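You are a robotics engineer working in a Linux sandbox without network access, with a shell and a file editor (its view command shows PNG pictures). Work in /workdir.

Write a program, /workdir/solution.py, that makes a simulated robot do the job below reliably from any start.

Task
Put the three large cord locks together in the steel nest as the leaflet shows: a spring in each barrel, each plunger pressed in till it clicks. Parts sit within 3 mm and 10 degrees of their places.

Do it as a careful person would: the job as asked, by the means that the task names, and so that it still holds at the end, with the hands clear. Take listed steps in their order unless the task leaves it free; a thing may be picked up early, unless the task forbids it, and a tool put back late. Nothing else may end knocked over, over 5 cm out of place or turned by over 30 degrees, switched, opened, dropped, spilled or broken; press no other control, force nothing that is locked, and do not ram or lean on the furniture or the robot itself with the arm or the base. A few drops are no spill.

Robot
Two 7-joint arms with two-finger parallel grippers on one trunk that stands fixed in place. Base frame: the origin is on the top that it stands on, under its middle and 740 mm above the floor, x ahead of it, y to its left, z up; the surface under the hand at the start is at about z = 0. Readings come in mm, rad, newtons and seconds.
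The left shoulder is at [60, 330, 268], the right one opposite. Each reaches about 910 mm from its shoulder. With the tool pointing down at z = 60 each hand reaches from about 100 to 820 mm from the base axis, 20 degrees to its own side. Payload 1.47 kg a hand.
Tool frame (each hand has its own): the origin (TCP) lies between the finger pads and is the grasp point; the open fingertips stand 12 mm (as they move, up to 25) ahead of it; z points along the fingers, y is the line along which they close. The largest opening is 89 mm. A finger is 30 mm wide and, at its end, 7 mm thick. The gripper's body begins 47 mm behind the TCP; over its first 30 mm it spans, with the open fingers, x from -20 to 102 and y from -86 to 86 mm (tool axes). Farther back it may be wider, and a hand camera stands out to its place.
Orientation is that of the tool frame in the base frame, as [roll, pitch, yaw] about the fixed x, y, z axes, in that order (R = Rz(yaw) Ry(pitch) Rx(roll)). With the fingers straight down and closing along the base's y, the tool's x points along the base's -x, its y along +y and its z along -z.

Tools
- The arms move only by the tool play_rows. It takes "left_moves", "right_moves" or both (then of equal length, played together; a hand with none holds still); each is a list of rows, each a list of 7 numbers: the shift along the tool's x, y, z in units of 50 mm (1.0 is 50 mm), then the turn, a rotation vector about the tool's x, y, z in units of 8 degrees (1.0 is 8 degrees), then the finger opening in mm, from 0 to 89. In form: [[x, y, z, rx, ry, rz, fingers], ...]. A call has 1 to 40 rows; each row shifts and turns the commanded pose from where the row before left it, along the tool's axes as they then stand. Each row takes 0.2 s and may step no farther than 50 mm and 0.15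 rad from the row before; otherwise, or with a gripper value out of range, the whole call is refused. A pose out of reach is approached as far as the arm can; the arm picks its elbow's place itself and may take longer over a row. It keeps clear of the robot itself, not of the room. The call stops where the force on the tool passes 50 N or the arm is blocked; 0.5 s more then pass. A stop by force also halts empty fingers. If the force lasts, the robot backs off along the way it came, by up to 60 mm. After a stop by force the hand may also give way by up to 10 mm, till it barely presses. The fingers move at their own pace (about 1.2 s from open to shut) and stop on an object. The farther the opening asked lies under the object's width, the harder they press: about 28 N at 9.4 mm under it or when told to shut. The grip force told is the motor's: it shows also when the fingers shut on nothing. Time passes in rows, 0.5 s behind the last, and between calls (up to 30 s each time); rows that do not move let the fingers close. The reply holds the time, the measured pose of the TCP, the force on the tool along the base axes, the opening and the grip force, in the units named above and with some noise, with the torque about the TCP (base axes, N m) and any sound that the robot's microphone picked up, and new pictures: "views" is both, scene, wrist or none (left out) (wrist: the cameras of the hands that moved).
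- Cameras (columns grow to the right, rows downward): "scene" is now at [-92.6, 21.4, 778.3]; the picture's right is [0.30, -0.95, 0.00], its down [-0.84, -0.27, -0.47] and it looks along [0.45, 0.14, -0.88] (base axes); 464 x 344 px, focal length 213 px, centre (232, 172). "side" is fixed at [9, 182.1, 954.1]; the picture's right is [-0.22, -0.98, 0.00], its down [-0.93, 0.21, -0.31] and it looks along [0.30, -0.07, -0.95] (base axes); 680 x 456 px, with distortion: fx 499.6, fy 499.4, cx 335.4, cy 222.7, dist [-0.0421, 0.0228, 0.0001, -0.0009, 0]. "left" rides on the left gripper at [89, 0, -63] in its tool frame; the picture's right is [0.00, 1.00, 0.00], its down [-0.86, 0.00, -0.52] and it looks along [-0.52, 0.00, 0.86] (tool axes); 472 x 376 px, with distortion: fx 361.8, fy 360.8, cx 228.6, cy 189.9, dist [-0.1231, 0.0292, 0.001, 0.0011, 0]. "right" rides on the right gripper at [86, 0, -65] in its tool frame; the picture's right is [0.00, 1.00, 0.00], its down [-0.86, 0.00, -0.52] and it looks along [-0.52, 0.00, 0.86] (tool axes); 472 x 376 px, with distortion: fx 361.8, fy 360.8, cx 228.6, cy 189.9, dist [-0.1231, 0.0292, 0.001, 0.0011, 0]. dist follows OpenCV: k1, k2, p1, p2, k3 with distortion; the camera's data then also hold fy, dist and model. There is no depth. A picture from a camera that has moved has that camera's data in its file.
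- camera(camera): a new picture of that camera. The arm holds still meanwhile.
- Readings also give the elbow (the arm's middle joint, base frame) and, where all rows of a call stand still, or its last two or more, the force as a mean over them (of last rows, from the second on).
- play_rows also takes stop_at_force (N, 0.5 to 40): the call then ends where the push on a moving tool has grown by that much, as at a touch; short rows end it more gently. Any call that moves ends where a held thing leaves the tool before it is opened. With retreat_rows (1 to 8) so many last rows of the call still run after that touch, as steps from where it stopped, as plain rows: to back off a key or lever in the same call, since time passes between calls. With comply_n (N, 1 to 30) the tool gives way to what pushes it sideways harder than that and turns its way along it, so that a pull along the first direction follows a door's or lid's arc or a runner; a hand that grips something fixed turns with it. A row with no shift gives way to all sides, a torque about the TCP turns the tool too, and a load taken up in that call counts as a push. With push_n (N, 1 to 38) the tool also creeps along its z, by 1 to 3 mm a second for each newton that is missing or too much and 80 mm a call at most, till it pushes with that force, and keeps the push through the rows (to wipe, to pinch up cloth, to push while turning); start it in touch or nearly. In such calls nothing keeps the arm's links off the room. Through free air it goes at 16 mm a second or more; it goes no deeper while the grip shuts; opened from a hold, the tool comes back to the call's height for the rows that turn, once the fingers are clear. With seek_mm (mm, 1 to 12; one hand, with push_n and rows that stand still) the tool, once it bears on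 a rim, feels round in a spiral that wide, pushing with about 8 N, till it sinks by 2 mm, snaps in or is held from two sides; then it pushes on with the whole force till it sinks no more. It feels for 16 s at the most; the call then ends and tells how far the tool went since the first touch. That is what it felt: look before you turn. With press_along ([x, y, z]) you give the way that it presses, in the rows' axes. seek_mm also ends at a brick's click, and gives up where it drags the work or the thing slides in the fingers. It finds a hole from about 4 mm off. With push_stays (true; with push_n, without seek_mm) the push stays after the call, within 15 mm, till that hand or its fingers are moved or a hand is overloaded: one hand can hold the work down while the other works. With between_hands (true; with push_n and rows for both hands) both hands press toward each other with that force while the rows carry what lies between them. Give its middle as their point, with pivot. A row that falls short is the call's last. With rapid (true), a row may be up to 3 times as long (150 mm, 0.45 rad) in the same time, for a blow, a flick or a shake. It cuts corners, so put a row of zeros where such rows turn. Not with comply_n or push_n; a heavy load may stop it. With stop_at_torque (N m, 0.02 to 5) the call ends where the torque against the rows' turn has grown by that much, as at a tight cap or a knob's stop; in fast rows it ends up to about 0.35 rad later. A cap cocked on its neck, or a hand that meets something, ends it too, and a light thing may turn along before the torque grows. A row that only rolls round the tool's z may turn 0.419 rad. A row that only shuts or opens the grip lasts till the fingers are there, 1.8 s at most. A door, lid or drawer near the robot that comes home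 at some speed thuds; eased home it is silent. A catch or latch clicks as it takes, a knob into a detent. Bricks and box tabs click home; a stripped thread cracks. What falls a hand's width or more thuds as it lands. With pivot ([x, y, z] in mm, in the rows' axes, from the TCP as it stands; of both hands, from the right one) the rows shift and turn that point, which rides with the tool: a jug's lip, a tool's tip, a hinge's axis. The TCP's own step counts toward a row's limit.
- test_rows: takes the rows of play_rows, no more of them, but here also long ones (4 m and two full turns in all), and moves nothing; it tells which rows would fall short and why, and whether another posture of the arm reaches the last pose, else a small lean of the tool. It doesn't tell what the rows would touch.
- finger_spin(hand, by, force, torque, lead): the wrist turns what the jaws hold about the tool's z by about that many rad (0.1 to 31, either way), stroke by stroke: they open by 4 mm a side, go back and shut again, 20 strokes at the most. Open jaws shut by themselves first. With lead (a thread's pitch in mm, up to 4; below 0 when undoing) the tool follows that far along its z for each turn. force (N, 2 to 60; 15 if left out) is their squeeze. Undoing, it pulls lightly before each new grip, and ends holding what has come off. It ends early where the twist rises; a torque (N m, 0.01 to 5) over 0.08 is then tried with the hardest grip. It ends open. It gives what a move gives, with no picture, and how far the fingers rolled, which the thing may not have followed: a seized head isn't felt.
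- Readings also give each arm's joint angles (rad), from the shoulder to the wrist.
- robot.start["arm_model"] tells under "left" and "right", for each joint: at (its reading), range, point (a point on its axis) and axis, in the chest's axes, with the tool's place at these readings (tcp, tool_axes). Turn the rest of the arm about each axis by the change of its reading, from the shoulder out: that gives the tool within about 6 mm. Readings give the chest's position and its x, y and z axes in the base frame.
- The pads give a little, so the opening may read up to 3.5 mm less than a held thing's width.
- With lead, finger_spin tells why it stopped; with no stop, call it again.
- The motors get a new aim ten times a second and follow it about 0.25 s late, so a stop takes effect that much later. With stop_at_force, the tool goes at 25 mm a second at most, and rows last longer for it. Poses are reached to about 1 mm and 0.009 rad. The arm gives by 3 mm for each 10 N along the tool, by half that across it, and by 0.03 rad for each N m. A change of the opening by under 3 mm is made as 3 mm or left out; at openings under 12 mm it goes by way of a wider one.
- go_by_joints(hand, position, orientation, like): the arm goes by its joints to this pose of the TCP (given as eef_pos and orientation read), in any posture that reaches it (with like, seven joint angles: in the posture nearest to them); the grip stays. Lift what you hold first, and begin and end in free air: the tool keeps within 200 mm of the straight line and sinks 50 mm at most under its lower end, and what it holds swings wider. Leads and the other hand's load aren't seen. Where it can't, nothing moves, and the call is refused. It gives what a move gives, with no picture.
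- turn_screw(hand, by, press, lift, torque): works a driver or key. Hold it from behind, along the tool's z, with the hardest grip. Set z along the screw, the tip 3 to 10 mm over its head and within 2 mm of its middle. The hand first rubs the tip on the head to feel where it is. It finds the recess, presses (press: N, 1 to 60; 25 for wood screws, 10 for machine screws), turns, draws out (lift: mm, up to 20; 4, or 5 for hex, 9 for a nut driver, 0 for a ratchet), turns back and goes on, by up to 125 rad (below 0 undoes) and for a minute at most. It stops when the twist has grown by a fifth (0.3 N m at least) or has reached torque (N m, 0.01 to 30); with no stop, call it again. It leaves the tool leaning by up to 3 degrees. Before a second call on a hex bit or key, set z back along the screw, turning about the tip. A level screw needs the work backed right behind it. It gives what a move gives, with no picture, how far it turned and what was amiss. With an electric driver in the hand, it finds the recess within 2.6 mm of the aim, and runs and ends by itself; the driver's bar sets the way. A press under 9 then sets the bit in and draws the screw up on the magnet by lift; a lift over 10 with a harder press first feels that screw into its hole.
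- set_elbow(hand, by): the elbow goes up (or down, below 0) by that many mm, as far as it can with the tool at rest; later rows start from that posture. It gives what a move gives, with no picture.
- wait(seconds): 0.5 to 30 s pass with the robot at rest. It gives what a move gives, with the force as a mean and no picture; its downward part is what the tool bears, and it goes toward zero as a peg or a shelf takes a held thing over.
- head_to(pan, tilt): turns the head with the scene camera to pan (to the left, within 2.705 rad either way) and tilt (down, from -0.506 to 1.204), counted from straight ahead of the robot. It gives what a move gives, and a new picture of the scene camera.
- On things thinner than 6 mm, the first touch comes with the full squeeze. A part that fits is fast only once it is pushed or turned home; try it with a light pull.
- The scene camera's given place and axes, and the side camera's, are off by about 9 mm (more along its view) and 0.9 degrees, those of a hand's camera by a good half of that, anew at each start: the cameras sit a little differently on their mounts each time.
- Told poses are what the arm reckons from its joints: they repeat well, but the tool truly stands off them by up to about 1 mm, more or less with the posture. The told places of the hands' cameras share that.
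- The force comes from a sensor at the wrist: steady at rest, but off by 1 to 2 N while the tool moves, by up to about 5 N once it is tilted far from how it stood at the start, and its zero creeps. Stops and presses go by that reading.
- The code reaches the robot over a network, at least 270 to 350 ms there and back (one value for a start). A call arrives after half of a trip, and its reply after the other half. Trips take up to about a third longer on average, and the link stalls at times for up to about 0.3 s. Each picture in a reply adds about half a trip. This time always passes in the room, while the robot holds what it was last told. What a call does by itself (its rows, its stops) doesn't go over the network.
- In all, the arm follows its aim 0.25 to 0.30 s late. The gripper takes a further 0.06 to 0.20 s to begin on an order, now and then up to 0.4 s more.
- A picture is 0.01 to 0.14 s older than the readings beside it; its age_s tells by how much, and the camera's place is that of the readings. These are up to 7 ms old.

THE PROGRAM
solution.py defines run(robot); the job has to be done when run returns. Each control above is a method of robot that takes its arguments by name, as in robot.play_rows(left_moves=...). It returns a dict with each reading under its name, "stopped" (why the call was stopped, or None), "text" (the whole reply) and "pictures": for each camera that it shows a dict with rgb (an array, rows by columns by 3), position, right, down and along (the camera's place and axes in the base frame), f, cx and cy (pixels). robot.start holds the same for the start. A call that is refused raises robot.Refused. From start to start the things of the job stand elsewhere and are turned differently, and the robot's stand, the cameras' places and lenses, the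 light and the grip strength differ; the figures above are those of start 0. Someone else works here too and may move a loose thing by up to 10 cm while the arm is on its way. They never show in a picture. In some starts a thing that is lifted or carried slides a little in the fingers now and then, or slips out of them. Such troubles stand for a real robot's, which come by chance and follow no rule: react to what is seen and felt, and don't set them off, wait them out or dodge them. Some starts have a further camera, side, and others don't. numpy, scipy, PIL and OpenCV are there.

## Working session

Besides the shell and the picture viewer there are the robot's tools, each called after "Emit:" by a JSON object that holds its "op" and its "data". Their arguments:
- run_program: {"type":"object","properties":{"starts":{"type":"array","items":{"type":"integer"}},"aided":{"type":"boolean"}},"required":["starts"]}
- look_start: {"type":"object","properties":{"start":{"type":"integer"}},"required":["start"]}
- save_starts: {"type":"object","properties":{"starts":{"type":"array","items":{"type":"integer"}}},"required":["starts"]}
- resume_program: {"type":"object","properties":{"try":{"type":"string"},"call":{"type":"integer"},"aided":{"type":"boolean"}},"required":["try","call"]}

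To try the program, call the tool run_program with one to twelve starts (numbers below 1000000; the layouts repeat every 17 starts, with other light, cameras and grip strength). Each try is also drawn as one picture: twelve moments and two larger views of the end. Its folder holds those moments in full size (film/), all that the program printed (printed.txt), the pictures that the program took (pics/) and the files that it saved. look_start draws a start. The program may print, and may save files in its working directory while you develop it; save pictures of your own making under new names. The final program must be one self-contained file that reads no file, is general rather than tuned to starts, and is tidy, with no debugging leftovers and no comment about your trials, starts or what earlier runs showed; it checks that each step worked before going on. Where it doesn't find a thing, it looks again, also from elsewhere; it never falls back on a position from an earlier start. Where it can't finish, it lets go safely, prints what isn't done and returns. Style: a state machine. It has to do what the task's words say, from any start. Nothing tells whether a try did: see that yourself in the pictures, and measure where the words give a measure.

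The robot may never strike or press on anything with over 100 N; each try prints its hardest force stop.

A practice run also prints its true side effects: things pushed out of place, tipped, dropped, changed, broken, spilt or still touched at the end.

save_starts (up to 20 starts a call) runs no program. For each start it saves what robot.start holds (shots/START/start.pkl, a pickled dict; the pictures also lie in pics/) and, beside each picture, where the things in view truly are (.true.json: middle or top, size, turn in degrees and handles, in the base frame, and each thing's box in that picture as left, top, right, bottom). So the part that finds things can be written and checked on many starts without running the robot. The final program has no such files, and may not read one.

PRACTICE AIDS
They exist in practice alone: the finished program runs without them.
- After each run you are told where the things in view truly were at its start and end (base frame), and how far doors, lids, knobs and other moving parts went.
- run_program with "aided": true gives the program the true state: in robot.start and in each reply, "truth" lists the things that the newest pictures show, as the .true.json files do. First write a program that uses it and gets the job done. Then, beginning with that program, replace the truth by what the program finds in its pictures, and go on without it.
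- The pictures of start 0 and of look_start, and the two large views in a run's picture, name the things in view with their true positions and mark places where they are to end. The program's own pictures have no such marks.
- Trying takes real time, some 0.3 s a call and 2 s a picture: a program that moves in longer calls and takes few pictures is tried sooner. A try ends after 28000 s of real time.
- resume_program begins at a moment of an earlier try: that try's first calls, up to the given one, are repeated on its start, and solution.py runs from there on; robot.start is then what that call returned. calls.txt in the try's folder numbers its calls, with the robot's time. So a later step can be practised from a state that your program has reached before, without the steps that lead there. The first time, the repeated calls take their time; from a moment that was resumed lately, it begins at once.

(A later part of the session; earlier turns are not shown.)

```bash
cd /workdir && cat src/40_find.py src/50_bench.py && cat build.sh && ./build.sh src/dev.py && python -c "import ast;ast.parse(open('solution.py').read())"
```

```text
# ---------------------------------------------------------------- finding things

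CLOSE_LOOK = 260.0    # from this near, a part's openings show


def ramp(values, middle, width):
    return np.clip((values - middle) / width, -1, 1)


def grid(origin, reach, step, z):
    """Points on a level square round a pose: rows run along its y and columns along its x."""
    x, y = np.meshgrid(*[np.arange(-reach, reach + 0.1, step)] * 2)
    return apply(origin, np.dstack([x, y, np.full_like(x, z)]))


def greyness(view):
    """+1 for steel or paper, -1 for wood and 0 where the robot hides the table."""
    grey = ramp(view.tones[..., 0] - 1.5 * view.tones[..., 1], 0.5, 0.3)
    return grey * ~view.mask(view.robot_solids + view.finger_solids(), 3 if view.hand else 1)


def find_oblong(views, origin, reach, step, z, inner, outer, yaws):
    """The best places for a grey oblong (x and y ranges) that has wood round it as far as `outer`, with scores."""
    points = grid(origin, reach, step, z)
    layers = np.array([view.sample(greyness(view), points) for view in views])
    plan = (layers.sum(0) / np.maximum((layers != 0).sum(0), 1)).astype(np.float32)
    best, best_yaw = np.full(plan.shape, -1.0), np.zeros(plan.shape)
    for yaw in yaws:
        x, y, _ = np.moveaxis(grid(planar(0, 0, -yaw), step * math.ceil(np.abs(outer).max() / step + 4), step, 0), 2, 0)
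        inside, near = ((x > xs[0]) & (x < xs[1]) & (y > ys[0]) & (y < ys[1]) for xs, ys in (inner, outer))
        ring = near & ~inside
        score = cv2.filter2D(plan, -1, (inside / inside.sum() - ring / ring.sum()) / 2, borderType=cv2.BORDER_CONSTANT)
        best_yaw[score > best] = yaw
        best = np.maximum(best, score)
    found = []
    for _ in range(3):
        cell = np.unravel_index(best.argmax(), best.shape)
        found.append((best[cell], planar(*points[cell][:2], yaw_of(origin) + best_yaw[cell])))
        best[norm(points - points[cell]) < 80] = -1
    return found


def find_nest(views, origin, reach, step):
    """Likely poses of the nest, each with its y pointing away from the robot."""
    inner, outer = ((centred(NEST_LENGTH + more), centred(NEST_WIDTH + more)) for more in (0, 36))
    found = find_oblong(views, origin, reach, step, NEST_TOP, inner, outer, np.radians(np.arange(0, 180, 4)))
    return [(score, pose if pose[:3, 1] @ pose[:3, 3] > 0 else pose @ planar(0, 0, np.pi)) for score, pose in found]


def table_extent(views, nest):
    """How far the wood is seen to reach from the nest: to the left, to the right and to the back."""
    step, reach = 10, 1100
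    points = grid(nest, reach, step, 0)
    wood, other = (np.sum([sign * view.sample(greyness(view), points) > 0.6 for view in views], 0) for sign in (-1, 1))
    _, labels, stats, _ = cv2.connectedComponentsWithStats(
        cv2.morphologyEx((wood > other).astype(np.uint8), cv2.MORPH_OPEN, np.ones((3, 3), np.uint8)))
    middle = reach // step
    table = np.isin(labels, [k for k in np.unique(labels[middle - 35:middle + 35, middle - 45:middle + 45]) if k])
    columns, rows = (np.nonzero(table.sum(axis) >= 6)[0] * step - reach for axis in (0, 1))
    return columns.min(), columns.max(), rows.max()


def fit_leaflet(views, nest):
    """The pose of the leaflet's front foot behind the nest, or None."""
    inner, outer = (centred(LEAFLET_WIDTH), (0, 20)), (centred(LEAFLET_WIDTH + 120), (-20, 20))
    score, rough = find_oblong(views, nest @ shift(y=170), 450, 3, 0, inner, outer, np.radians(np.arange(-30, 31, 2)))[0]
    panel = corners(centred(LEAFLET_WIDTH), [0], [0, 150]) @ rot_x(-LEAFLET_LEAN).T
    sights = [Sight(view, CUE_STEEL, lambda x, view=view: [apply(inv(view.pose) @ rough @ planar(*x), panel)],
                    lambda x, view=view: [apply(inv(view.pose), solid) for solid in view.finger_solids()])
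              for view in views]
    fine = fit(sights, np.zeros(3), (15, 5, 0.04), (12, 8, 4, 2))
    return rough @ planar(*fine) if score > 0.45 else None


def fit_rack(view, rack, brown, blockers):
    """A rack's box with its sides laid on the picture's edges, if enough of them show."""
    to_camera, (length, width, height) = inv(view.pose), rack.half

    def box(x):
        return Box(rack.pose @ planar(0, 0, x[4]), (-length - x[0], length + x[1]), (-width - x[2], width + x[3]),
                   (-height, height), 0.6)

    hidden = [apply(to_camera, solid) for solid in blockers]
    sight = Sight(view, 60 * brown, lambda x: [apply(to_camera, box(x).corners)], lambda x: hidden)
    x = fit([sight], np.zeros(5), (2, 2, 2, 2, 0.01), (10, 6, 3, 2))
    return box(x) if sight.hits > 40 and sight.match > 0.5 else rack


def part_sights(view, shape, pose, parameters, blockers, behind=()):
    """A part's outline and then those of its openings that face the camera; `pose` maps parameters to its pose.

    The outline is left out where it runs in front of the solids `behind`, against which it would show badly.
    """
    to_camera = inv(view.pose)
    hidden, dark = ([apply(to_camera, solid) for solid in solids] for solids in (blockers, behind))
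    sights = [Sight(view, shape.cue, lambda x: shape.at(to_camera @ pose(x)), lambda x: hidden + dark)]
    eye = apply(inv(pose(np.zeros(parameters))), view.pose[:3, 3])
    rims = [rim for rim, facing in shape.openings if unit(eye - rim.mean(0)) @ facing > 0.3]
    if rims and norm(eye) < CLOSE_LOOK:
        sights.append(Sight(view, CUE_HOLLOW, lambda x: [apply(to_camera @ pose(x), rim) for rim in rims],
                            lambda x: hidden, weight=2.0, contrast=6.0))
    return sights


def settle(view, part, blockers):
    """Lay a resting part's outlines on the picture's edges; gives the part and how much of each was found."""
    rest = part.shape.rests[part.rest]
    sights = part_sights(view, part.shape, lambda x: part.spot @ planar(*x) @ rest, 3, blockers)
    distance = norm(view.pose[:3, 3] - part.middle)
    wide = 1.5 + 400 / distance
    x = fit(sights, np.zeros(3), (3, 3, 0.3), (wide, 0.7 * wide, 2, 1.5))
    return replace(part, spot=part.spot @ planar(*x), seen_from=distance), [sight.match for sight in sights]


def right_way_round(view, barrel, blockers):
    """A barrel's outline is the same from both ends; its openings tell which end is the mouth."""
    if barrel.lying:
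        other = replace(barrel, spot=barrel.spot @ planar(0, 0, np.pi))
    else:
        other = replace(barrel, rest="inverted")
    (first, found), (second, rival) = settle(view, barrel, blockers), settle(view, other, blockers)
    return second if sum(rival[1:]) > sum(found[1:]) + 0.15 * (not barrel.lying) else first


def guesses(shapes, close):
    """The ways that such parts may rest, with weights for the usual ones. Rare ones count only from close by."""
    weights = {BARREL: {"upright": 1.0, "flat": 0.95, "edge": 0.95}, SPRING: {"upright": 1.0, "flat": 0.93},
               PLUNGER: {"flat": 1.0, "edge": 0.95, "inverted": 0.88, "upright": 0.85}}
    for shape in shapes:
        for rest, weight in weights[shape].items():
            if weight < 0.9 and not close:
                continue
            span = 360 if shape is PLUNGER and rest in ("flat", "edge") else 180
            for yaw in range(0, 1 if (shape, rest) == (SPRING, "upright") else span, 15):
                yield shape, rest, rad(yaw), weight


def identify(view, evidence, blob, shapes, floor, blockers):
    """The resting part that best explains a blob. Evidence is +1 on parts, -1 on bare table and 0 where hidden."""
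    rows, columns = np.nonzero(blob)
    centre, slack = np.array([columns.mean(), rows.mean()]), 4 + int(0.3 * max(np.ptp(rows), np.ptp(columns)))
    pad = 200 + slack
    padded = np.pad(evidence * ((evidence < 0) | blob), pad).astype(np.float32)
    best = {}
    for shape, rest, yaw, weight in guesses(shapes, norm(view.on_level(centre, 7) - view.pose[:3, 3]) < CLOSE_LOOK):
        level = Part(shape, rest, shift(z=floor)).middle[2]
        part = Part(shape, rest, planar(*view.on_level(centre, level)[:2], yaw, floor))
        mask = view.mask(part.solids).astype(np.uint8)
        x, y, w, h = cv2.boundingRect(mask)
        if w:
            window = padded[y + 200:y + h + pad + slack, x + 200:x + w + pad + slack]
            scores = cv2.matchTemplate(window, mask[y:y + h, x:x + w].astype(np.float32), cv2.TM_CCORR)
            _, score, _, offset = cv2.minMaxLoc(scores)
            if score * weight > best.get((shape, rest), (0,))[0]:
                spot = planar(*view.on_level(centre + offset - slack, level)[:2], yaw, floor)
                best[shape, rest] = score * weight, weight, replace(part, spot=spot)
    top, results = max((score for score, _, _ in best.values()), default=0), []
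    for score, weight, part in best.values():
        if score > 0.8 * top:
            part, (match, *_) = settle(view, part, blockers)
            cover = padded[pad:-pad, pad:-pad][view.mask(part.solids)]
            hits, misses = cover.clip(0, 1).sum(), -cover.clip(-1, 0).sum()
            results.append((weight * (hits / (evidence[blob].sum() + misses) + 0.3 * match),
                            hits / max(hits + misses, 1), (hits + misses) / max(len(cover), 1), part))
    _, filled, visible, part = max(results, key=lambda result: result[0], default=(0, 0, 0, None))
    if part and part.shape is BARREL and part.seen_from < CLOSE_LOOK:
        part = right_way_round(view, part, blockers)
    return filled, visible, part


# ---------------------------------------------------------------- what is known of the bench

class Bench:
    """The room, the nest with what is in it, the racks, the leaflet and the loose parts."""
    PLAN_REACH, PLAN_STEP = 600, 2

    def __init__(self, nest, extent):
        self.nest, self.extent, self.plan_origin = nest, extent, nest
        self.leaflet, self.racks, self.loose = None, [], []
        self.puzzles = []             # places where something showed that was not made out
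        self.rack_plan = np.zeros((2 * self.PLAN_REACH // self.PLAN_STEP + 1,) * 2, np.uint8)
        self.stacks = [{}, {}, {}]    # for each pocket: shape -> pose in the nest's frame

    def pocket(self, index, z=POCKET_FLOOR):
        return self.nest @ shift((index - 1) * POCKET_PITCH, 0, z)

    def fitted(self):
        """Shape and pose of each part that shows in the nest."""
        return [(shape, self.nest @ pose) for stack in self.stacks for shape, pose in stack.items() if shape is not SPRING]

    def nest_boxes(self):
        return ([Box(self.nest, centred(NEST_LENGTH), centred(NEST_WIDTH), (0, NEST_TOP), 0.5)]
                + [shape.box(pose, 0.5) for shape, pose in self.fitted()])

    def blocks(self):
        return [self.nest_boxes()[0], *self.racks]

    def dark_solids(self):
        """What a dark part shows badly against: the pockets and the other parts."""
        return [*(apply(self.pocket(index, NEST_TOP), POCKET_RIM) for index in range(3)),
                *(solid for shape, pose in self.fitted() for solid in shape.at(pose)),
                *(solid for part in self.loose for solid in part.solids)]

    def boxes(self, without=None):
        left, right, back = self.extent
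        wide, high = centred(3000), (0, 2000)
        boxes = [TABLE, *TRUNK, Box(self.nest, (left - 500, left), wide, high, 10),
                 Box(self.nest, (right, right + 500), wide, high, 20), Box(self.nest, wide, (back, back + 500), high, 20)]
        if self.leaflet is None:
            return boxes + [Box(self.nest, centred(800), (90, back), (0, LEAFLET_HEIGHT), 10)]
        return (boxes + leaflet_panels(self.leaflet) + self.racks + self.nest_boxes()
                + [part.shape.box(part.pose) for part in self.loose if part is not without])

    def on_table(self, points, border=25):
        x, y, _ = np.moveaxis(apply(inv(self.nest), points), -1, 0)
        left, right, back = self.extent
        return (x > left + border) & (x < right - border) & (np.abs(y) < back - border)

    def covers(self, view):
        """The solids that may hide loose parts in a picture and whose own colours mean nothing."""
        panels = [box.corners for box in leaflet_panels(self.leaflet)]
        return [*view.finger_solids(), *view.robot_solids, *view.load_solids, np.vstack(panels),
                *(solid for shape, pose in self.fitted() for solid in shape.at(pose))]

    def update_racks(self, view, hidden, covers):
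        brown = cv2.GaussianBlur(view.tones[..., 0] + 3 * view.tones[..., 1], (0, 0), 1)
        votes = np.where(brown > 0.3, 1.0, -1.0) * ~(hidden | (view.tones[..., 0] > 0.65))
        foot, top = (grid(self.plan_origin, self.PLAN_REACH, self.PLAN_STEP, z) for z in (2, RACK_TOP - 2))
        near = self.on_table(foot) & (norm(foot - view.pose[:3, 3]) < 1.8 * view.pose[2, 3])
        both = np.minimum(view.sample(votes, foot), view.sample(votes, top)) * near
        self.rack_plan[both > 0.5], self.rack_plan[both < -0.5] = 1, 0
        clean = cv2.morphologyEx(self.rack_plan, cv2.MORPH_CLOSE, np.ones((3, 3), np.uint8))
        clean = cv2.morphologyEx(clean, cv2.MORPH_OPEN, np.ones((7, 7), np.uint8))
        known, self.racks = self.racks, []
        for contour in cv2.findContours(clean, cv2.RETR_EXTERNAL, cv2.CHAIN_APPROX_SIMPLE)[0]:
            centre, size, angle = cv2.minAreaRect(contour * self.PLAN_STEP - self.PLAN_REACH)
            if size[0] * size[1] < 900:
                continue
            rack = Box(self.plan_origin @ planar(*centre, rad(angle)), centred(size[0]), centred(size[1]), (0, RACK_TOP), 3.5)
            for old in known:
                if old.margin < rack.margin and norm(old.corners[:, None] - rack.corners).min(0).max() < 7:
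                    rack = old
            if norm(rack.corners - view.pose[:3, 3]).min() < CLOSE_LOOK:
                rack = fit_rack(view, rack, brown, [*covers, *(solid for part in self.loose for solid in part.solids)])
            self.racks.append(rack)

    def evidence(self, view, hidden):
        """+1 where a picture shows a loose part, -1 on bare table and 0 where it cannot tell."""
        blue, red, _ = view.tones.transpose(2, 0, 1)
        wood = (blue < 0.25).astype(np.float32)
        level = cv2.blur(blue * wood, (61, 61)) / (cv2.blur(wood, (61, 61)) + 1e-3)
        evidence = ramp(blue - level, 0.28, 0.12)
        racks = view.mask([rack.grown(rack.margin) for rack in self.racks], 2)
        evidence = np.where(racks, ramp(blue - red, 0.72, 0.15), evidence)
        nest = view.mask([self.blocks()[0].grown(0.7)], 3)
        evidence = np.where(nest, ramp(blue - red, 1.25, 0.15).clip(0), evidence)
        coarse = cv2.resize(np.dstack(np.meshgrid(*map(np.arange, view.size))).astype(np.float32), (60, 48))
        ground = view.on_level(coarse, 0)
        near = self.on_table(ground) & (norm(ground - view.pose[:3, 3]) < 2.2 * view.pose[2, 3])
        evidence *= ~hidden * cv2.resize(near.astype(np.uint8), tuple(view.size))
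        return np.where(ndimage.binary_fill_holes(evidence > 0) & (evidence < 0.5), 0.5, evidence)

    def floor_under(self, view, pixel):
        """The level of the block or the table on which a thing seen at this pixel rests."""
        tops = [(2 * block.half[2], block) for block in self.blocks()]
        return max((top for top, block in tops if block.spans(view.on_level(pixel, top + 2), 1)), default=0.0)

    def scan(self, view):
        """Bring the racks and loose parts up to date with a picture."""
        measure_nest(view, self)
        covers = self.covers(view)
        hidden = view.mask(covers, 4)
        nest = self.blocks()[0].grown(1.5)
        self.update_racks(view, hidden | view.mask([nest], 3), [*covers, nest])
        evidence = self.evidence(view, hidden)
        plastic = view.tones[..., 0] - view.tones[..., 1] - 0.3 * view.tones[..., 2] > 1.75
        open_ground, kept = evidence.copy(), []
        for part in self.loose:
            mask = view.mask(part.solids)
            cover, whole = evidence[mask], view.shows(np.vstack(part.solids), 0).all()
            if (cover < -0.5).sum() > 0.6 * max(len(cover), 20) and (whole or part.seen_from < 250):
                continue
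            clear = whole and (cover != 0).mean() > 0.9
            closer = norm(view.pose[:3, 3] - part.middle) < max(0.9 * part.seen_from, 190)
            kept.append(part)
            if not (clear and closer) and (cover < -0.5).sum() < 0.25 * max(len(cover), 20):
                open_ground[view.mask(part.solids, 4)] = 0
        self.loose = kept
        self.puzzles = [place for place in self.puzzles
                        if not (view.sample(evidence, place[None]) < -0.5 and norm(place - view.pose[:3, 3]) < CLOSE_LOOK)]
        for _ in range(14):
            count, labels, stats, centres = cv2.connectedComponentsWithStats((open_ground > 0).astype(np.uint8))
            ground = view.on_level(centres[1:], 7)
            areas = stats[1:, 4] * (norm(ground - view.pose[:3, 3]) / view.focal[0]) ** 2
            if count == 1 or areas.max() < 12:
                break
            largest = areas.argmax()
            blob, part = labels == largest + 1, None
            shapes = (BARREL, PLUNGER) if plastic[blob].mean() > 0.15 else (SPRING,)
            if 20 < areas.max() < (260 if SPRING in shapes else 2500):
                floor = self.floor_under(view, centres[largest + 1])
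                filled, visible, part = identify(view, open_ground, blob, shapes, floor, covers)
            if part and filled > 0.6 and visible > 0.5:
                self.note(replace(part, seen_from=part.seen_from * (1 if visible > 0.8 else 3)))
                blob &= view.mask(part.solids, 2 + int(600 / part.seen_from))
            elif all(norm(ground[largest] - other.middle) > 30 for other in self.loose):
                self.puzzles.append(ground[largest])
            open_ground[blob] = 0

    def note(self, new):
        """Take a sighting in, unless a better one of the same place is known."""
        reach = 9 if new.shape is SPRING else 22
        same = [old for old in self.loose
                if (old.shape is SPRING) == (new.shape is SPRING) and norm((old.middle - new.middle)[:2]) < reach]
        if any(new.seen_from > max(1.5 * old.seen_from, 330) for old in same):
            return
        self.loose = [old for old in self.loose if old not in same] + [new]


#!/bin/bash
# build.sh [extra files]: concatenates src/NN_*.py (+ extras) into solution.py
cd /workdir; cat src/[0-9][0-9]_*.py "$@" > solution.py; cat src/[0-9][0-9]_*.py > core.py
```

Emit:
{"op": "run_program", "data": {"starts": [0,2], "aided": true}}

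```text
start 0: the program ran to its end; ended at 651 s after 332 calls; force stops 0; side effects: none; picture: runs/010_start0/film.png
truly, at the start (base frame, mm): large lock barrel middle [296.0, 327.0, 18.0], turned 49.0 degrees; large lock spring middle [434.0, 88.0, 7.0], turned 46.0 degrees; large lock barrel middle [451.0, 184.0, 18.0], turned -175.0 degrees; large lock spring middle [247.0, -108.0, 7.0], turned 153.0 degrees; large lock barrel middle [299.0, 83.0, 18.0], turned 155.0 degrees; large lock plunger middle [232.0, 188.0, 6.0], turned 7.0 degrees; large lock plunger middle [442.0, 247.0, 6.0], turned -54.0 degrees; large lock plunger middle [220.0, -154.0, 6.0], turned 104.0 degrees; leaflet middle [609.0, 96.0, 133.0], turned -85.0 degrees; barrel rack middle [368.0, 315.0, 9.0], turned -90.0 degrees; plunger rack middle [368.0, -65.0, 9.0], turned -90.0 degrees
truly, at the end (base frame, mm): large lock barrel middle [358.0, 125.0, 24.0], turned -90.0 degrees; large lock barrel middle [358.0, 83.0, 24.0], turned 91.0 degrees; large lock spring middle [358.0, 83.0, 17.0], turned 75.0 degrees; large lock barrel middle [358.0, 167.0, 24.0], turned -90.0 degrees; large lock plunger middle [358.0, 167.0, 40.0], turned 92.0 degrees; large lock plunger middle [442.0, 247.0, 6.0], turned -54.0 degrees; large lock plunger middle [220.0, -154.0, 6.0], turned 104.0 degrees; plunger rack middle [368.0, -65.0, 9.0], turned -90.0 degrees
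(flat) at (442, 248)
== recover call 225 t=424
== approach call 231 t=437 right plunger (flat) at (442, 248) cost 2.3/0.3 tilt 47 pocket 1
== take call 235 t=444
Setback in take: the fingers met something on their way down to the plunger (flat) at (442, 248)
== recover call 237 t=451
== approach call 241 t=458 left plunger (flat) at (442, 248) cost 2.1/0.3 tilt 47 pocket 1
== take call 246 t=467
Setback in take: the fingers met something on their way down to the plunger (flat) at (442, 248)
== recover call 248 t=474
== approach call 252 t=481 right plunger (flat) at (442, 248) cost 2.2/0.3 tilt 47 pocket 1
== take call 257 t=493
Setback in take: the fingers met something on their way down to the plunger (flat) at (442, 248)
== recover call 259 t=499
== approach call 264 t=508 right plunger (flat) at (442, 248) cost 3.6/0.3 tilt 47 pocket 1
== take call 268 t=515
Setback in take: the fingers met something on their way down to the plunger (flat) at (442, 248)
== recover call 270 t=522
== approach call 274 t=528 right plunger (flat) at (220, -155) cost 1.9/0.3 tilt 63 pocket 1
== take call 278 t=536
Setback in take: the fingers met something on their way down to the plunger (flat) at (219, -155)
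== recover call 280 t=542
== approach call 285 t=553 left plunger (flat) at (442, 248) cost 1.9/0.3 tilt 47 pocket 1
== take call 289 t=561
Setback in take: the fingers met something on their way down to the plunger (flat) at (442, 248)
== recover call 291 t=567
== approach call 296 t=576 left plunger (flat) at (442, 248) cost 2.7/0.3 tilt 47 pocket 1
== take call 299 t=582
Setback in take: the fingers met something on their way down to the plunger (flat) at (442, 247)
== recover call 301 t=588
== approach call 305 t=595 left plunger (flat) at (442, 247) cost 1.5/0.3 tilt 47 pocket 1
== take call 308 t=600
Setback in take: the fingers met something on their way down to the plunger (flat) at (442, 248)
== recover call 310 t=606
== approach call 314 t=612 left plunger (flat) at (442, 248) cost 2.1/0.3 tilt 47 pocket 1
== take call 317 t=618
Setback in take: the fingers met something on their way down to the plunger (flat) at (443, 248)
== recover call 319 t=624
== approach call 325 t=635 right plunger (flat) at (443, 248) cost 2.4/0.3 tilt 47 pocket 1
== take call 328 t=640
Setback in take: the fingers met something on their way down to the plunger (flat) at (442, 249)
== give_up call 330 t=646
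Not done: cord lock 2 has no plunger.
Not done: cord lock 3 has no plunger.

start 2: the program ran to its end; ended at 434 s after 240 calls; force stops 0; side effects: none; picture: runs/010_start2/film.png
truly, at the start (base frame, mm): large lock barrel middle [304.0, -249.0, 18.0], turned 25.0 degrees; large lock spring middle [518.0, -169.0, 7.0], turned 115.0 degrees; large lock barrel middle [360.0, -91.0, 18.0], turned -13.0 degrees; large lock spring middle [460.0, -356.0, 7.0], turned -64.0 degrees; large lock barrel middle [194.0, -78.0, 18.0], turned 25.0 degrees; large lock plunger middle [374.0, -286.0, 6.0], turned -110.0 degrees; large lock plunger middle [607.0, -268.0, 6.0], turned -163.0 degrees; large lock plunger middle [273.0, -120.0, 6.0], turned 59.0 degrees; leaflet middle [566.0, -9.0, 133.0], turned -42.0 degrees; plunger rack middle [518.0, -281.0, 9.0], turned -45.0 degrees; barrel rack middle [250.0, -12.0, 9.0], turned -45.0 degrees
truly, at the end (base frame, mm): large lock barrel middle [377.0, -153.0, 24.0], turned 135.0 degrees; large lock spring middle [377.0, -153.0, 17.0], turned 74.0 degrees; large lock barrel middle [347.0, -124.0, 24.0], turned -45.0 degrees; large lock barrel middle [407.0, -183.0, 24.0], turned 135.0 degrees; large lock spring middle [348.0, -123.0, 17.0], turned 24.0 degrees; large lock plunger middle [377.0, -153.0, 40.0], turned -49.0 degrees; large lock plunger middle [347.0, -124.0, 40.0], turned -46.0 degrees; large lock plunger middle [407.0, -183.0, 40.0], turned -48.0 degrees
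[-0.06  0.18  0.12] [-0.32  0.37  0.35] 18.0
nest [-0.41 -0.18  0.2 ]
== insert call 141 t=263
insert False [-0.05  0.24  0.34] [-0.1 -0.3  0.2]
== check_seat call 147 t=273
seat 1.3 0.93
== press call 148 t=273
   lean [1.15 0.71 1.38] [-0.3 -0.4  5.7] None
   lean [1.45 1.21 0.88] [-1.2 -1.3 13.6] None
   lean [1.55 1.31 0.68] [-1.9 -1.9 19.4] None
   [call 157 heard: snap]
   lean [1.75 1.31 0.18] [-3.4 -1.8 24.3] snap
pressed 56.5 54.9 True
== approach call 159 t=290 right plunger (flat) at (375, -287) cost 3.2/2.0 tilt 45 pocket 1
== take call 162 t=296
grip 18.0 1.2 [ 0.62 -0.03 -1.09] [-0.3  0.2  0.1]
== carry call 168 t=308
load 0.95 [-0.35  0.01 -0.01] [ 0.13 -0.14  0.64] 18.0
nest [-0.53  0.65 -0.01]
== insert call 171 t=313
insert False [-0.17 -0.06  0.59] [-0.4 -0.2  0.3]
== check_seat call 177 t=325
seat 1.3 1.0
== press call 178 t=325
   lean [0.99 0.73 1.79] [-0.3  0.   6.2] None
   lean [1.79 1.23 1.29] [-1.4 -0.5 13.5] None
   lean [1.79 1.33 1.09] [-2.2 -0.8 19.5] None
   lean [1.99 1.43 0.89] [-2.6 -1.  25.3] None
   [call 188 heard: snap]
   lean [ 1.79  1.43 -0.21] [-3.2 -0.9 29.9] snap
pressed 56.7 54.5 True
== approach call 190 t=344 right plunger (flat) at (273, -120) cost 1.4/0.1 tilt 0 STAGED pocket 2
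== take call 193 t=349
grip 18.0 0.5 [-0.48  0.33 -0.5 ] [-0.4 -0.1  0.7]
== carry call 199 t=361
== set_down call 201 t=363
set down at [ 1.15  0.45 12.  ]
Setback in set_down: the plunger has slipped out
== recover call 203 t=367
   [call 204 stopped: stopped in row 3 (right hand): the held thing left the tool; the commanded pose is now the measured one]
Setback in recover: the right hand did not arrive: stopped in row 3 (right hand): the held thing left the tool; the commanded pose is now the measured one
== recover call 204 t=368
== approach call 208 t=375 right plunger (flat) at (313, -220) cost 1.7/0.3 tilt 63 pocket 2
== take call 212 t=385
grip 18.0 1.1 [ 1.03 -0.19 -0.25] [-0.4 -0.3  0.7]
== carry call 218 t=399
load 0.94 [-0.5  -0.   -0.17] [-0.04 -0.5  -0.43] 18.0
nest [ 0.26  0.25 -0.07]
== insert call 221 t=404
insert False [ 0.05 -0.84  0.8 ] [-0.2  0.1  0.5]
== check_seat call 227 t=414
seat 1.2 0.94
== press call 228 t=414
   lean [0.88 0.49 1.47] [-0.5  0.5  5.6] None
   lean [1.48 0.79 1.17] [-1.5 -0.4 13.6] None
   lean [1.68 0.79 0.97] [-2.5  0.4 19.1] None
   [call 237 heard: snap]
   lean [ 1.78  1.19 -0.03] [-3.6 -0.5 23.3] snap
pressed 56.5 54.7 True
== finish call 239 t=432
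All three cord locks are together.
```

```bash
cd /workdir && head -150 runs/010_start0/printed.txt; echo -------; head -90 runs/010_start2/printed.txt
```

```text
== locate call 0 t=0
== survey call 2 t=4
   loose: barrel (upright) at (297, 327); plunger (flat) at (232, 188); plunger (flat) at (219, -155); spring (upright) at (246, -108); plunger (flat) at (442, 247); barrel (upright) at (299, 83); spring (upright) at (249, 61); spring (upright) at (434, 88); barrel (upright) at (451, 184) puzzles [[393.0, -27.0, 7.0]]
== approach call 21 t=40 right barrel (upright) at (299, 83) cost 0.3/0.0 tilt 0 pocket 0
== take call 24 t=49
grip 14.8 0.0 [ 0.52  0.04 -0.03] [-0.1 -0.2  0.3]
== carry call 28 t=58
load 0.89 [-0.01  0.09  0.24] [-0.22  0.22  0.35] 14.8
nest [ 0.1  -0.02 -0.1 ]
== insert call 30 t=61
insert True [-0.26  0.08  0.05] [ 0.  -0.1  0.5]
== check_seat call 36 t=73
seat -0.3 0.97
== approach call 37 t=73 right barrel (upright) at (451, 184) cost 0.3/0.0 tilt 0 pocket 1
== take call 40 t=79
grip 14.8 0.0 [-0.11  0.46  0.17] [-0.3  0.1  0.4]
== carry call 44 t=88
   [call 45 stopped: stopped (right hand): the held thing left the tool; the commanded pose is now the measured one]
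Setback in carry: the barrel has slipped out
== recover call 45 t=90
== approach call 49 t=95 right barrel (upright) at (297, 327) cost 0.6/0.0 tilt 0 pocket 1
== take call 52 t=100
grip 14.8 0.0 [-0.04 -0.46 -0.33] [0.  0.1 0.5]
== carry call 56 t=109
load 0.81 [0.25 0.31 0.4 ] [-0.63 -0.    0.35] 14.8
nest [ 0.    0.07 -0.2 ]
== insert call 58 t=112
insert True [-0.16 -0.02  0.29] [-0.2  0.3  0.6]
== check_seat call 64 t=124
seat -0.2 0.95
== approach call 65 t=124 right barrel (flat) at (407, 155) cost 1.1/0.0 tilt 0 STAGED pocket 2
== take call 68 t=130
grip 19.6 -0.5 [0.   0.03 0.39] [ 0.1 -0.1  0.4]
== carry call 74 t=144
== set_down call 76 t=146
set down at [ 0.48  0.4  -0.69]
== approach call 81 t=157 right barrel (flat) at (447, 155) cost 1.2/0.0 tilt 55 pocket 2
== take call 85 t=163
grip 19.6 0.6 [ 0.65 -0.12 -0.1 ] [ 0.2 -0.3 -0.3]
== carry call 91 t=176
load 0.72 [ 0.6   0.57 -0.16] [-0.5   2.76  1.79] 19.6
nest [0.02 0.19 0.44]
== insert call 93 t=181
insert True [0.24 1.1  4.37] [ 1.1 -0.6 -0.6]
   leaned [-0.06  1.    2.07] [2.2 2.2 0.5]
insert False [-0.64  0.32  0.17] [ 0.  -0.6  0.6]
== check_seat call 102 t=195
seat 0.3 0.73
== approach call 103 t=195 right spring (upright) at (433, 89) cost 0.6/0.0 tilt 0 pocket 0
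== take call 107 t=204
grip 8.0 0.0 [-0.04  0.32  0.56] [-0.3 -0.3  0.4]
== carry call 111 t=213
load 0.8 [0.11 0.03 0.14] [-0.08 -0.01 -0.14] 8.0
nest [-0.31 -0.74 -0.19]
== insert call 113 t=216
insert False [-0.34 -0.05 -0.94] [ 0.  -0.3  0. ]
== check_seat call 119 t=226
seat -0.1 0.91
== approach call 120 t=226 right spring (upright) at (249, 62) cost 0.2/0.0 tilt 0 pocket 1
== take call 123 t=231
grip 8.0 0.0 [-0.07  0.07  0.56] [ 0.1 -0.2  0.2]
== carry call 127 t=240
load 0.55 [0.23 0.02 0.21] [-0.04  0.1  -0.06] 8.0
nest [ 0.35 -0.11  0.05]
== insert call 129 t=243
insert False [-0.29  0.03 -0.84] [-0.1 -0.2  0.1]
== check_seat call 135 t=252
seat -0.3 0.94
== approach call 136 t=252 right spring (upright) at (246, -108) cost 0.5/0.0 tilt 0 pocket 2
== take call 139 t=258
grip 7.6 0.0 [-0.2   0.06  0.16] [-0.2 -0.3  0.1]
== carry call 143 t=268
load 0.55 [0.67 0.   0.73] [-0.01  0.03  0.05] 7.6
nest [-0.01  0.2   0.12]
== insert call 145 t=271
insert False [ 0.49 -0.52 -1.09] [-0.5  0.   0.2]
== check_seat call 151 t=280
seat -0.1 0.93
== approach call 152 t=280 right plunger (flat) at (232, 188) cost 0.8/0.0 tilt 55 pocket 0
== take call 156 t=287
grip 18.1 0.7 [ 0.54 -0.09  0.1 ] [ 0.3  0.  -0.2]
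== carry call 162 t=300
load 0.91 [0.23 0.03 0.54] [-0.09  0.32 -0.18] 18.1
nest [0.08 0.   0.67]
== insert call 165 t=305
insert False [-0.16 -0.87 -0.04] [ 0.  -0.2  0.3]
== check_seat call 171 t=317
seat 1.4 1.0
== press call 172 t=317
   lean [0.4  0.94 1.09] [-0.6 -1.1  4.6] None
   lean [0.9  1.34 0.89] [-1.5 -2.5 10.4] None
   lean [1.   1.14 0.79] [-0.8 -2.9 14. ] None
   lean [1.2  1.04 0.69] [-1.8 -3.4 18.3] None
   [call 182 heard: snap]
   lean [ 0.9   0.94 -0.51] [-1.6 -4.2 22.4] snap
pressed 56.1 54.2 True
== approach call 184 t=335 right plunger (flat) at (442, 247) cost 1.2/0.3 tilt 47 pocket 1
== take call 187 t=341
Setback in take: the fingers met something on their way down to the plunger (flat) at (442, 248)
== recover call 189 t=348
== approach call 193 t=354 right plunger (flat) at (442, 248) cost 1.0/0.3 tilt 47 pocket 1
== take call 196 t=360
Setback in take: the fingers met something on their way down to the plunger (flat) at (442, 248)
== recover call 198 t=366
== approach call 202 t=373 right plunger (flat) at (442, 248) cost 1.4/0.3 tilt 47 pocket 1
== take call 205 t=379
Setback in take: the fingers met something on their way down to the plunger (flat) at (442, 248)
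== recover call 207 t=385
== approach call 211 t=393 right plunger (flat) at (442, 248) cost 1.2/0.3 tilt 47 pocket 1
== take call 214 t=399
Setback in take: the fingers met something on their way down to the plunger (flat) at (442, 248)
== recover call 216 t=405
== approach call 220 t=412 right plunger (flat) at (442, 248) cost 2.0/0.3 tilt 47 pocket 1
== take call 223 t=418
Setback in take: the fingers met something on their way down to the plunger (flat) at (442, 248)
== recover call 225 t=424
== approach call 231 t=437 right plunger (flat) at (442, 248) cost 2.3/0.3 tilt 47 pocket 1
== take call 235 t=444
Setback in take: the fingers met something on their way down to the plunger (flat) at (442, 248)
== recover call 237 t=451
== approach call 241 t=458 left plunger (flat) at (442, 248) cost 2.1/0.3 tilt 47 pocket 1
== take call 246 t=467
Setback in take: the fingers met something on their way down to the plunger (flat) at (442, 248)
== recover call 248 t=474
== approach call 252 t=481 right plunger (flat) at (442, 248) cost 2.2/0.3 tilt 47 pocket 1
== take call 257 t=493
Setback in take: the fingers met something on their way down to the plunger (flat) at (442, 248)
== recover call 259 t=499
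== approach call 264 t=508 right plunger (flat) at (442, 248) cost 3.6/0.3 tilt 47 pocket 1
== take call 268 t=515
Setback in take: the fingers met something on their way down to the plunger (flat) at (442, 248)
== recover call 270 t=522
== approach call 274 t=528 right plunger (flat) at (220, -155) cost 1.9/0.3 tilt 63 pocket 1
== take call 278 t=536
Setback in take: the fingers met something on their way down to the plunger (flat) at (219, -155)
== recover call 280 t=542
== approach call 285 t=553 left plunger (flat) at (442, 248) cost 1.9/0.3 tilt 47 pocket 1
== take call 289 t=561
Setback in take: the fingers met something on their way down to the plunger (flat) at (442, 248)
== recover call 291 t=567
== approach call 296 t=576 left plunger (flat) at (442, 248) cost 2.7/0.3 tilt 47 pocket 1
== take call 299 t=582
Setback in take: the fingers met something on their way down to the plunger (flat) at (442, 247)
== recover call 301 t=588
== approach call 305 t=595 left plunger (flat) at (442, 247) cost 1.5/0.3 tilt 47 pocket 1
== take call 308 t=600
Setback in take: the fingers met something on their way down to the plunger (flat) at (442, 248)
== recover call 310 t=606
== approach call 314 t=612 left plunger (flat) at (442, 248) cost 2.1/0.3 tilt 47 pocket 1
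== take call 317 t=618
-------
== locate call 0 t=0
== survey call 2 t=3
   loose: barrel (upright) at (359, -92); barrel (upright) at (194, -78); barrel (upright) at (305, -249); plunger (flat) at (608, -268); spring (upright) at (460, -356); plunger (flat) at (273, -120); spring (upright) at (519, -169); plunger (flat) at (374, -286); spring (upright) at (404, -119) puzzles [[123.0, 316.0, 7.0], [507.0, -236.0, 7.0], [509.0, -236.0, 7.0]]
== approach call 23 t=50 left barrel (upright) at (359, -92) cost 0.6/0.0 tilt 0 pocket 0
== take call 29 t=63
grip 15.1 0.0 [-0.26 -0.43  0.17] [ 0.  -0.1  0.3]
== carry call 35 t=75
load 0.87 [ 0.13  0.21 -0.01] [-0.3   0.03  2.63] 15.1
nest [ 0.39 -0.86  0.64]
== insert call 37 t=76
insert True [ 0.04  0.34 -0.21] [0.4 0.3 0.5]
== check_seat call 43 t=88
seat 0.2 0.99
== approach call 44 t=88 left barrel (upright) at (305, -249) cost 0.8/0.0 tilt 0 pocket 1
== take call 47 t=93
grip 14.8 0.0 [-0.07  0.02 -0.03] [ 0.  -0.1  0.1]
== carry call 51 t=101
load 0.87 [-0.37  0.14 -0.01] [-0.39 -0.61  0.03] 14.8
nest [-0.    1.13  0.36]
== insert call 53 t=104
insert True [ 0.06 -0.45 -0.05] [-0.1  0.3  0.3]
== check_seat call 59 t=116
seat -0.4 0.95
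== approach call 60 t=116 left barrel (upright) at (194, -78) cost 0.7/0.0 tilt 0 pocket 2
== take call 63 t=121
grip 14.8 0.0 [-0.04 -0.04 -0.13] [0.  0.1 0.1]
== carry call 67 t=129
load 0.81 [-0.63  0.19  0.03] [-0.39 -0.79  0.13] 14.8
nest [0.28 0.14 0.16]
== insert call 69 t=132
insert True [-0.23 -0.12  5.39] [-0.6  0.3 -0.4]
   leaned [ 0.05 -0.26  3.09] [-2.4  -0.42  0.7 ]
insert True [ 0.8   0.12 -0.41] [-0.3  0.1  0.4]
== check_seat call 78 t=147
seat -0.2 0.91
== approach call 79 t=147 left spring (upright) at (404, -119) cost 0.5/0.0 tilt 0 pocket 0
== take call 82 t=152
grip 7.9 0.0 [-0.16  0.18  0.26] [0.1 0.1 0. ]
== carry call 86 t=161
load 0.45 [0.22 0.01 0.24] [-0.01  0.03  0.3 ] 7.9
nest [0.   0.02 0.31]
== insert call 88 t=164
insert False [ 0.2   0.11 -0.13] [ 0.2 -0.1  0. ]
== check_seat call 94 t=174
seat 0.0 0.94
== approach call 95 t=174 left spring (upright) at (519, -169) cost 0.5/0.0 tilt 0 pocket 1
== take call 98 t=180
grip 7.9 0.0 [-0.48  0.18  0.26] [0.  0.  0.1]
== carry call 102 t=189
load 0.6 [-0.06  0.04 -0.05] [-0.11 -0.02  0.15] 7.9
nest [-0.19 -0.64 -0.35]
== insert call 105 t=192
insert False [-0.08 -0.17 -0.58] [0.2 0.1 0. ]
== check_seat call 111 t=202
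seat 0.9 0.83
== approach call 112 t=202 right spring (upright) at (460, -356) cost 1.1/0.0 tilt 0 pocket 2
== take call 116 t=214
grip 7.6 0.0 [ 0.2  -0.15  0.46] [-0.2  0.   0.4]
== carry call 120 t=223
load 0.45 [-0.16  0.   -0.21] [-0.01  0.01 -0.04] 7.6
nest [ 0.01  0.46 -0.23]
== insert call 122 t=226
insert True [-0.15  0.49 -0.19] [-0.3 -0.2  0.6]
== check_seat call 128 t=236
seat 0.6 0.9
== approach call 129 t=236 right plunger (flat) at (608, -268) cost 3.0/2.0 tilt 45 pocket 0
== take call 132 t=245
grip 18.0 1.1 [ 0.51  0.36 -1.14] [-0.3  0.1  0.1]
== carry call 138 t=258
load 0.94 [-0.06  0.18  0.12] [-0.32  0.37  0.35] 18.0
nest [-0.41 -0.18  0.2 ]
== insert call 141 t=263
insert False [-0.05  0.24  0.34] [-0.1 -0.3  0.2]
== check_seat call 147 t=273
seat 1.3 0.93
== press call 148 t=273
   lean [1.15 0.71 1.38] [-0.3 -0.4  5.7] None
   lean [1.45 1.21 0.88] [-1.2 -1.3 13.6] None
   lean [1.55 1.31 0.68] [-1.9 -1.9 19.4] None
   [call 157 heard: snap]
   lean [1.75 1.31 0.18] [-3.4 -1.8 24.3] snap
pressed 56.5 54.9 True
== approach call 159 t=290 right plunger (flat) at (375, -287) cost 3.2/2.0 tilt 45 pocket 1
== take call 162 t=296
grip 18.0 1.2 [ 0.62 -0.03 -1.09] [-0.3  0.2  0.1]
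== carry call 168 t=308
load 0.95 [-0.35  0.01 -0.01] [ 0.13 -0.14  0.64] 18.0
nest [-0.53  0.65 -0.01]
== insert call 171 t=313
insert False [-0.17 -0.06  0.59] [-0.4 -0.2  0.3]
```

View /workdir/runs/010_start2/film.png

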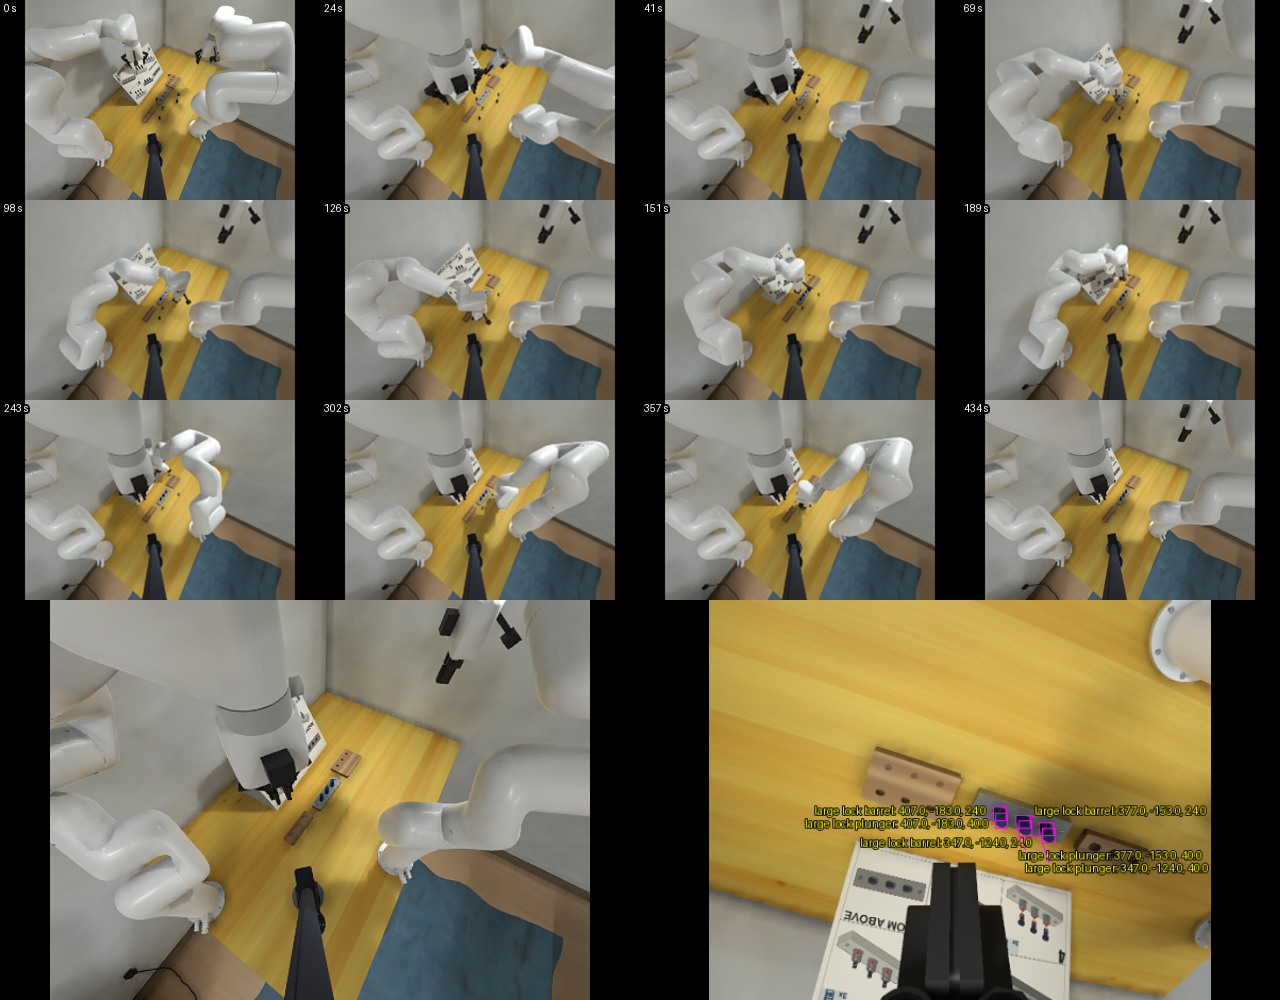

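```bash
cd /workdir && cat showlog.py && python showlog.py 010_start0 184 190; python showlog.py 010_start0 155 162
```

```text
"""showlog.py RUN first last [full]"""
import sys,pickle,glob,numpy as np
np.set_printoptions(precision=2,suppress=True,linewidth=200)
run=glob.glob(f'runs/{sys.argv[1]}*')[0]
start,log=pickle.load(open(run+'/log.pkl','rb'))
lo,hi=int(sys.argv[2]),int(sys.argv[3])
known=('time_s','left_','right_','chest','head pan','left joints','right joints')
for i,(n,a,r) in enumerate(log,1):
    if lo<=i<=hi:
        if isinstance(r,str): print(i,n,'REFUSED',r); continue
        if n=='camera': print(i,n,a); continue
        side=a.get('hand') or ('left' if 'left_moves' in a else 'right')
        opts={k:v for k,v in a.items() if 'moves' not in k and k not in('like','position','orientation','hand')}
        rows=a.get(side+'_moves')
        extra=[l for l in r['text'].split('\n') if not l.startswith(known)]
        print(i,n,side,len(rows) if rows else '',opts,'t=%.1f'%r['time_s'],r[side+'_eef_pos'],'F',r[side+'_force'],'w',r[side+'_gripper_width'],r['stopped'],extra)
184 play_rows right 1 {} t=335.4 [357.0, 166.9, 109.4] F [-0.3, -0.2, -0.1] w 0.0 None []
185 go_by_joints right  {} t=339.4 [428.0, 236.8, 81.0] F [0.0, 0.0, 0.0] w 0.0 None []
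186 play_rows right 1 {} t=341.2 [427.9, 236.8, 80.8] F [0.0, 0.1, -0.6] w 26.7 None []
187 camera {'camera': 'right'}
188 play_rows right 1 {} t=343.3 [427.5, 238.0, 80.9] F [-0.1, -0.1, -0.4] w 26.7 None []
189 play_rows right 17 {'stop_at_force': 4} t=347.6 [427.7, 238.5, 38.9] F [-0.1, -0.3, 0.3] w 26.7 stopped in row 17 (right hand): the force on the tool changed by as much as was asked; the commanded pose now lies on the row's line, as far along as the tool got ["stopped in row 17 (right hand): the force on the tool changed by as much as was asked; the commanded pose now lies on the row's line, as far along as the tool got"]
190 play_rows right 7 {} t=349.9 [428.1, 237.8, 100.6] F [-0.3, 0.1, -0.3] w 26.7 None []
155 play_rows right 1 {} t=286.9 [234.1, 167.9, 79.0] F [0.0, -0.3, -0.4] w 26.7 None []
156 camera {'camera': 'right'}
157 play_rows right 1 {} t=289.1 [233.2, 167.5, 79.0] F [0.0, 0.0, -0.3] w 26.7 None []
158 play_rows right 17 {'stop_at_force': 4} t=293.5 [233.9, 167.4, 29.2] F [-0.1, 0.0, -0.3] w 26.7 None []
159 play_rows right 7 {'stop_at_force': 2.5} t=295.6 [233.8, 168.1, 26.4] F [0.0, 0.1, -0.2] w 26.7 stopped in row 6 (right hand): the force on the tool changed by as much as was asked; the commanded pose now lies on the row's line, as far along as the tool got ["stopped in row 6 (right hand): the force on the tool changed by as much as was asked; the commanded pose now lies on the row's line, as far along as the tool got"]
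160 play_rows right 1 {} t=296.7 [233.0, 167.7, 27.2] F [0.2, -0.1, -0.3] w 26.7 None []
161 play_rows right 1 {} t=298.2 [233.4, 167.6, 27.0] F [0.3, 0.0, -0.2] w 18.1 None []
162 play_rows right 4 {} t=299.9 [232.9, 167.3, 78.9] F [-0.2, -0.5, -0.4] w 18.1 None []
```

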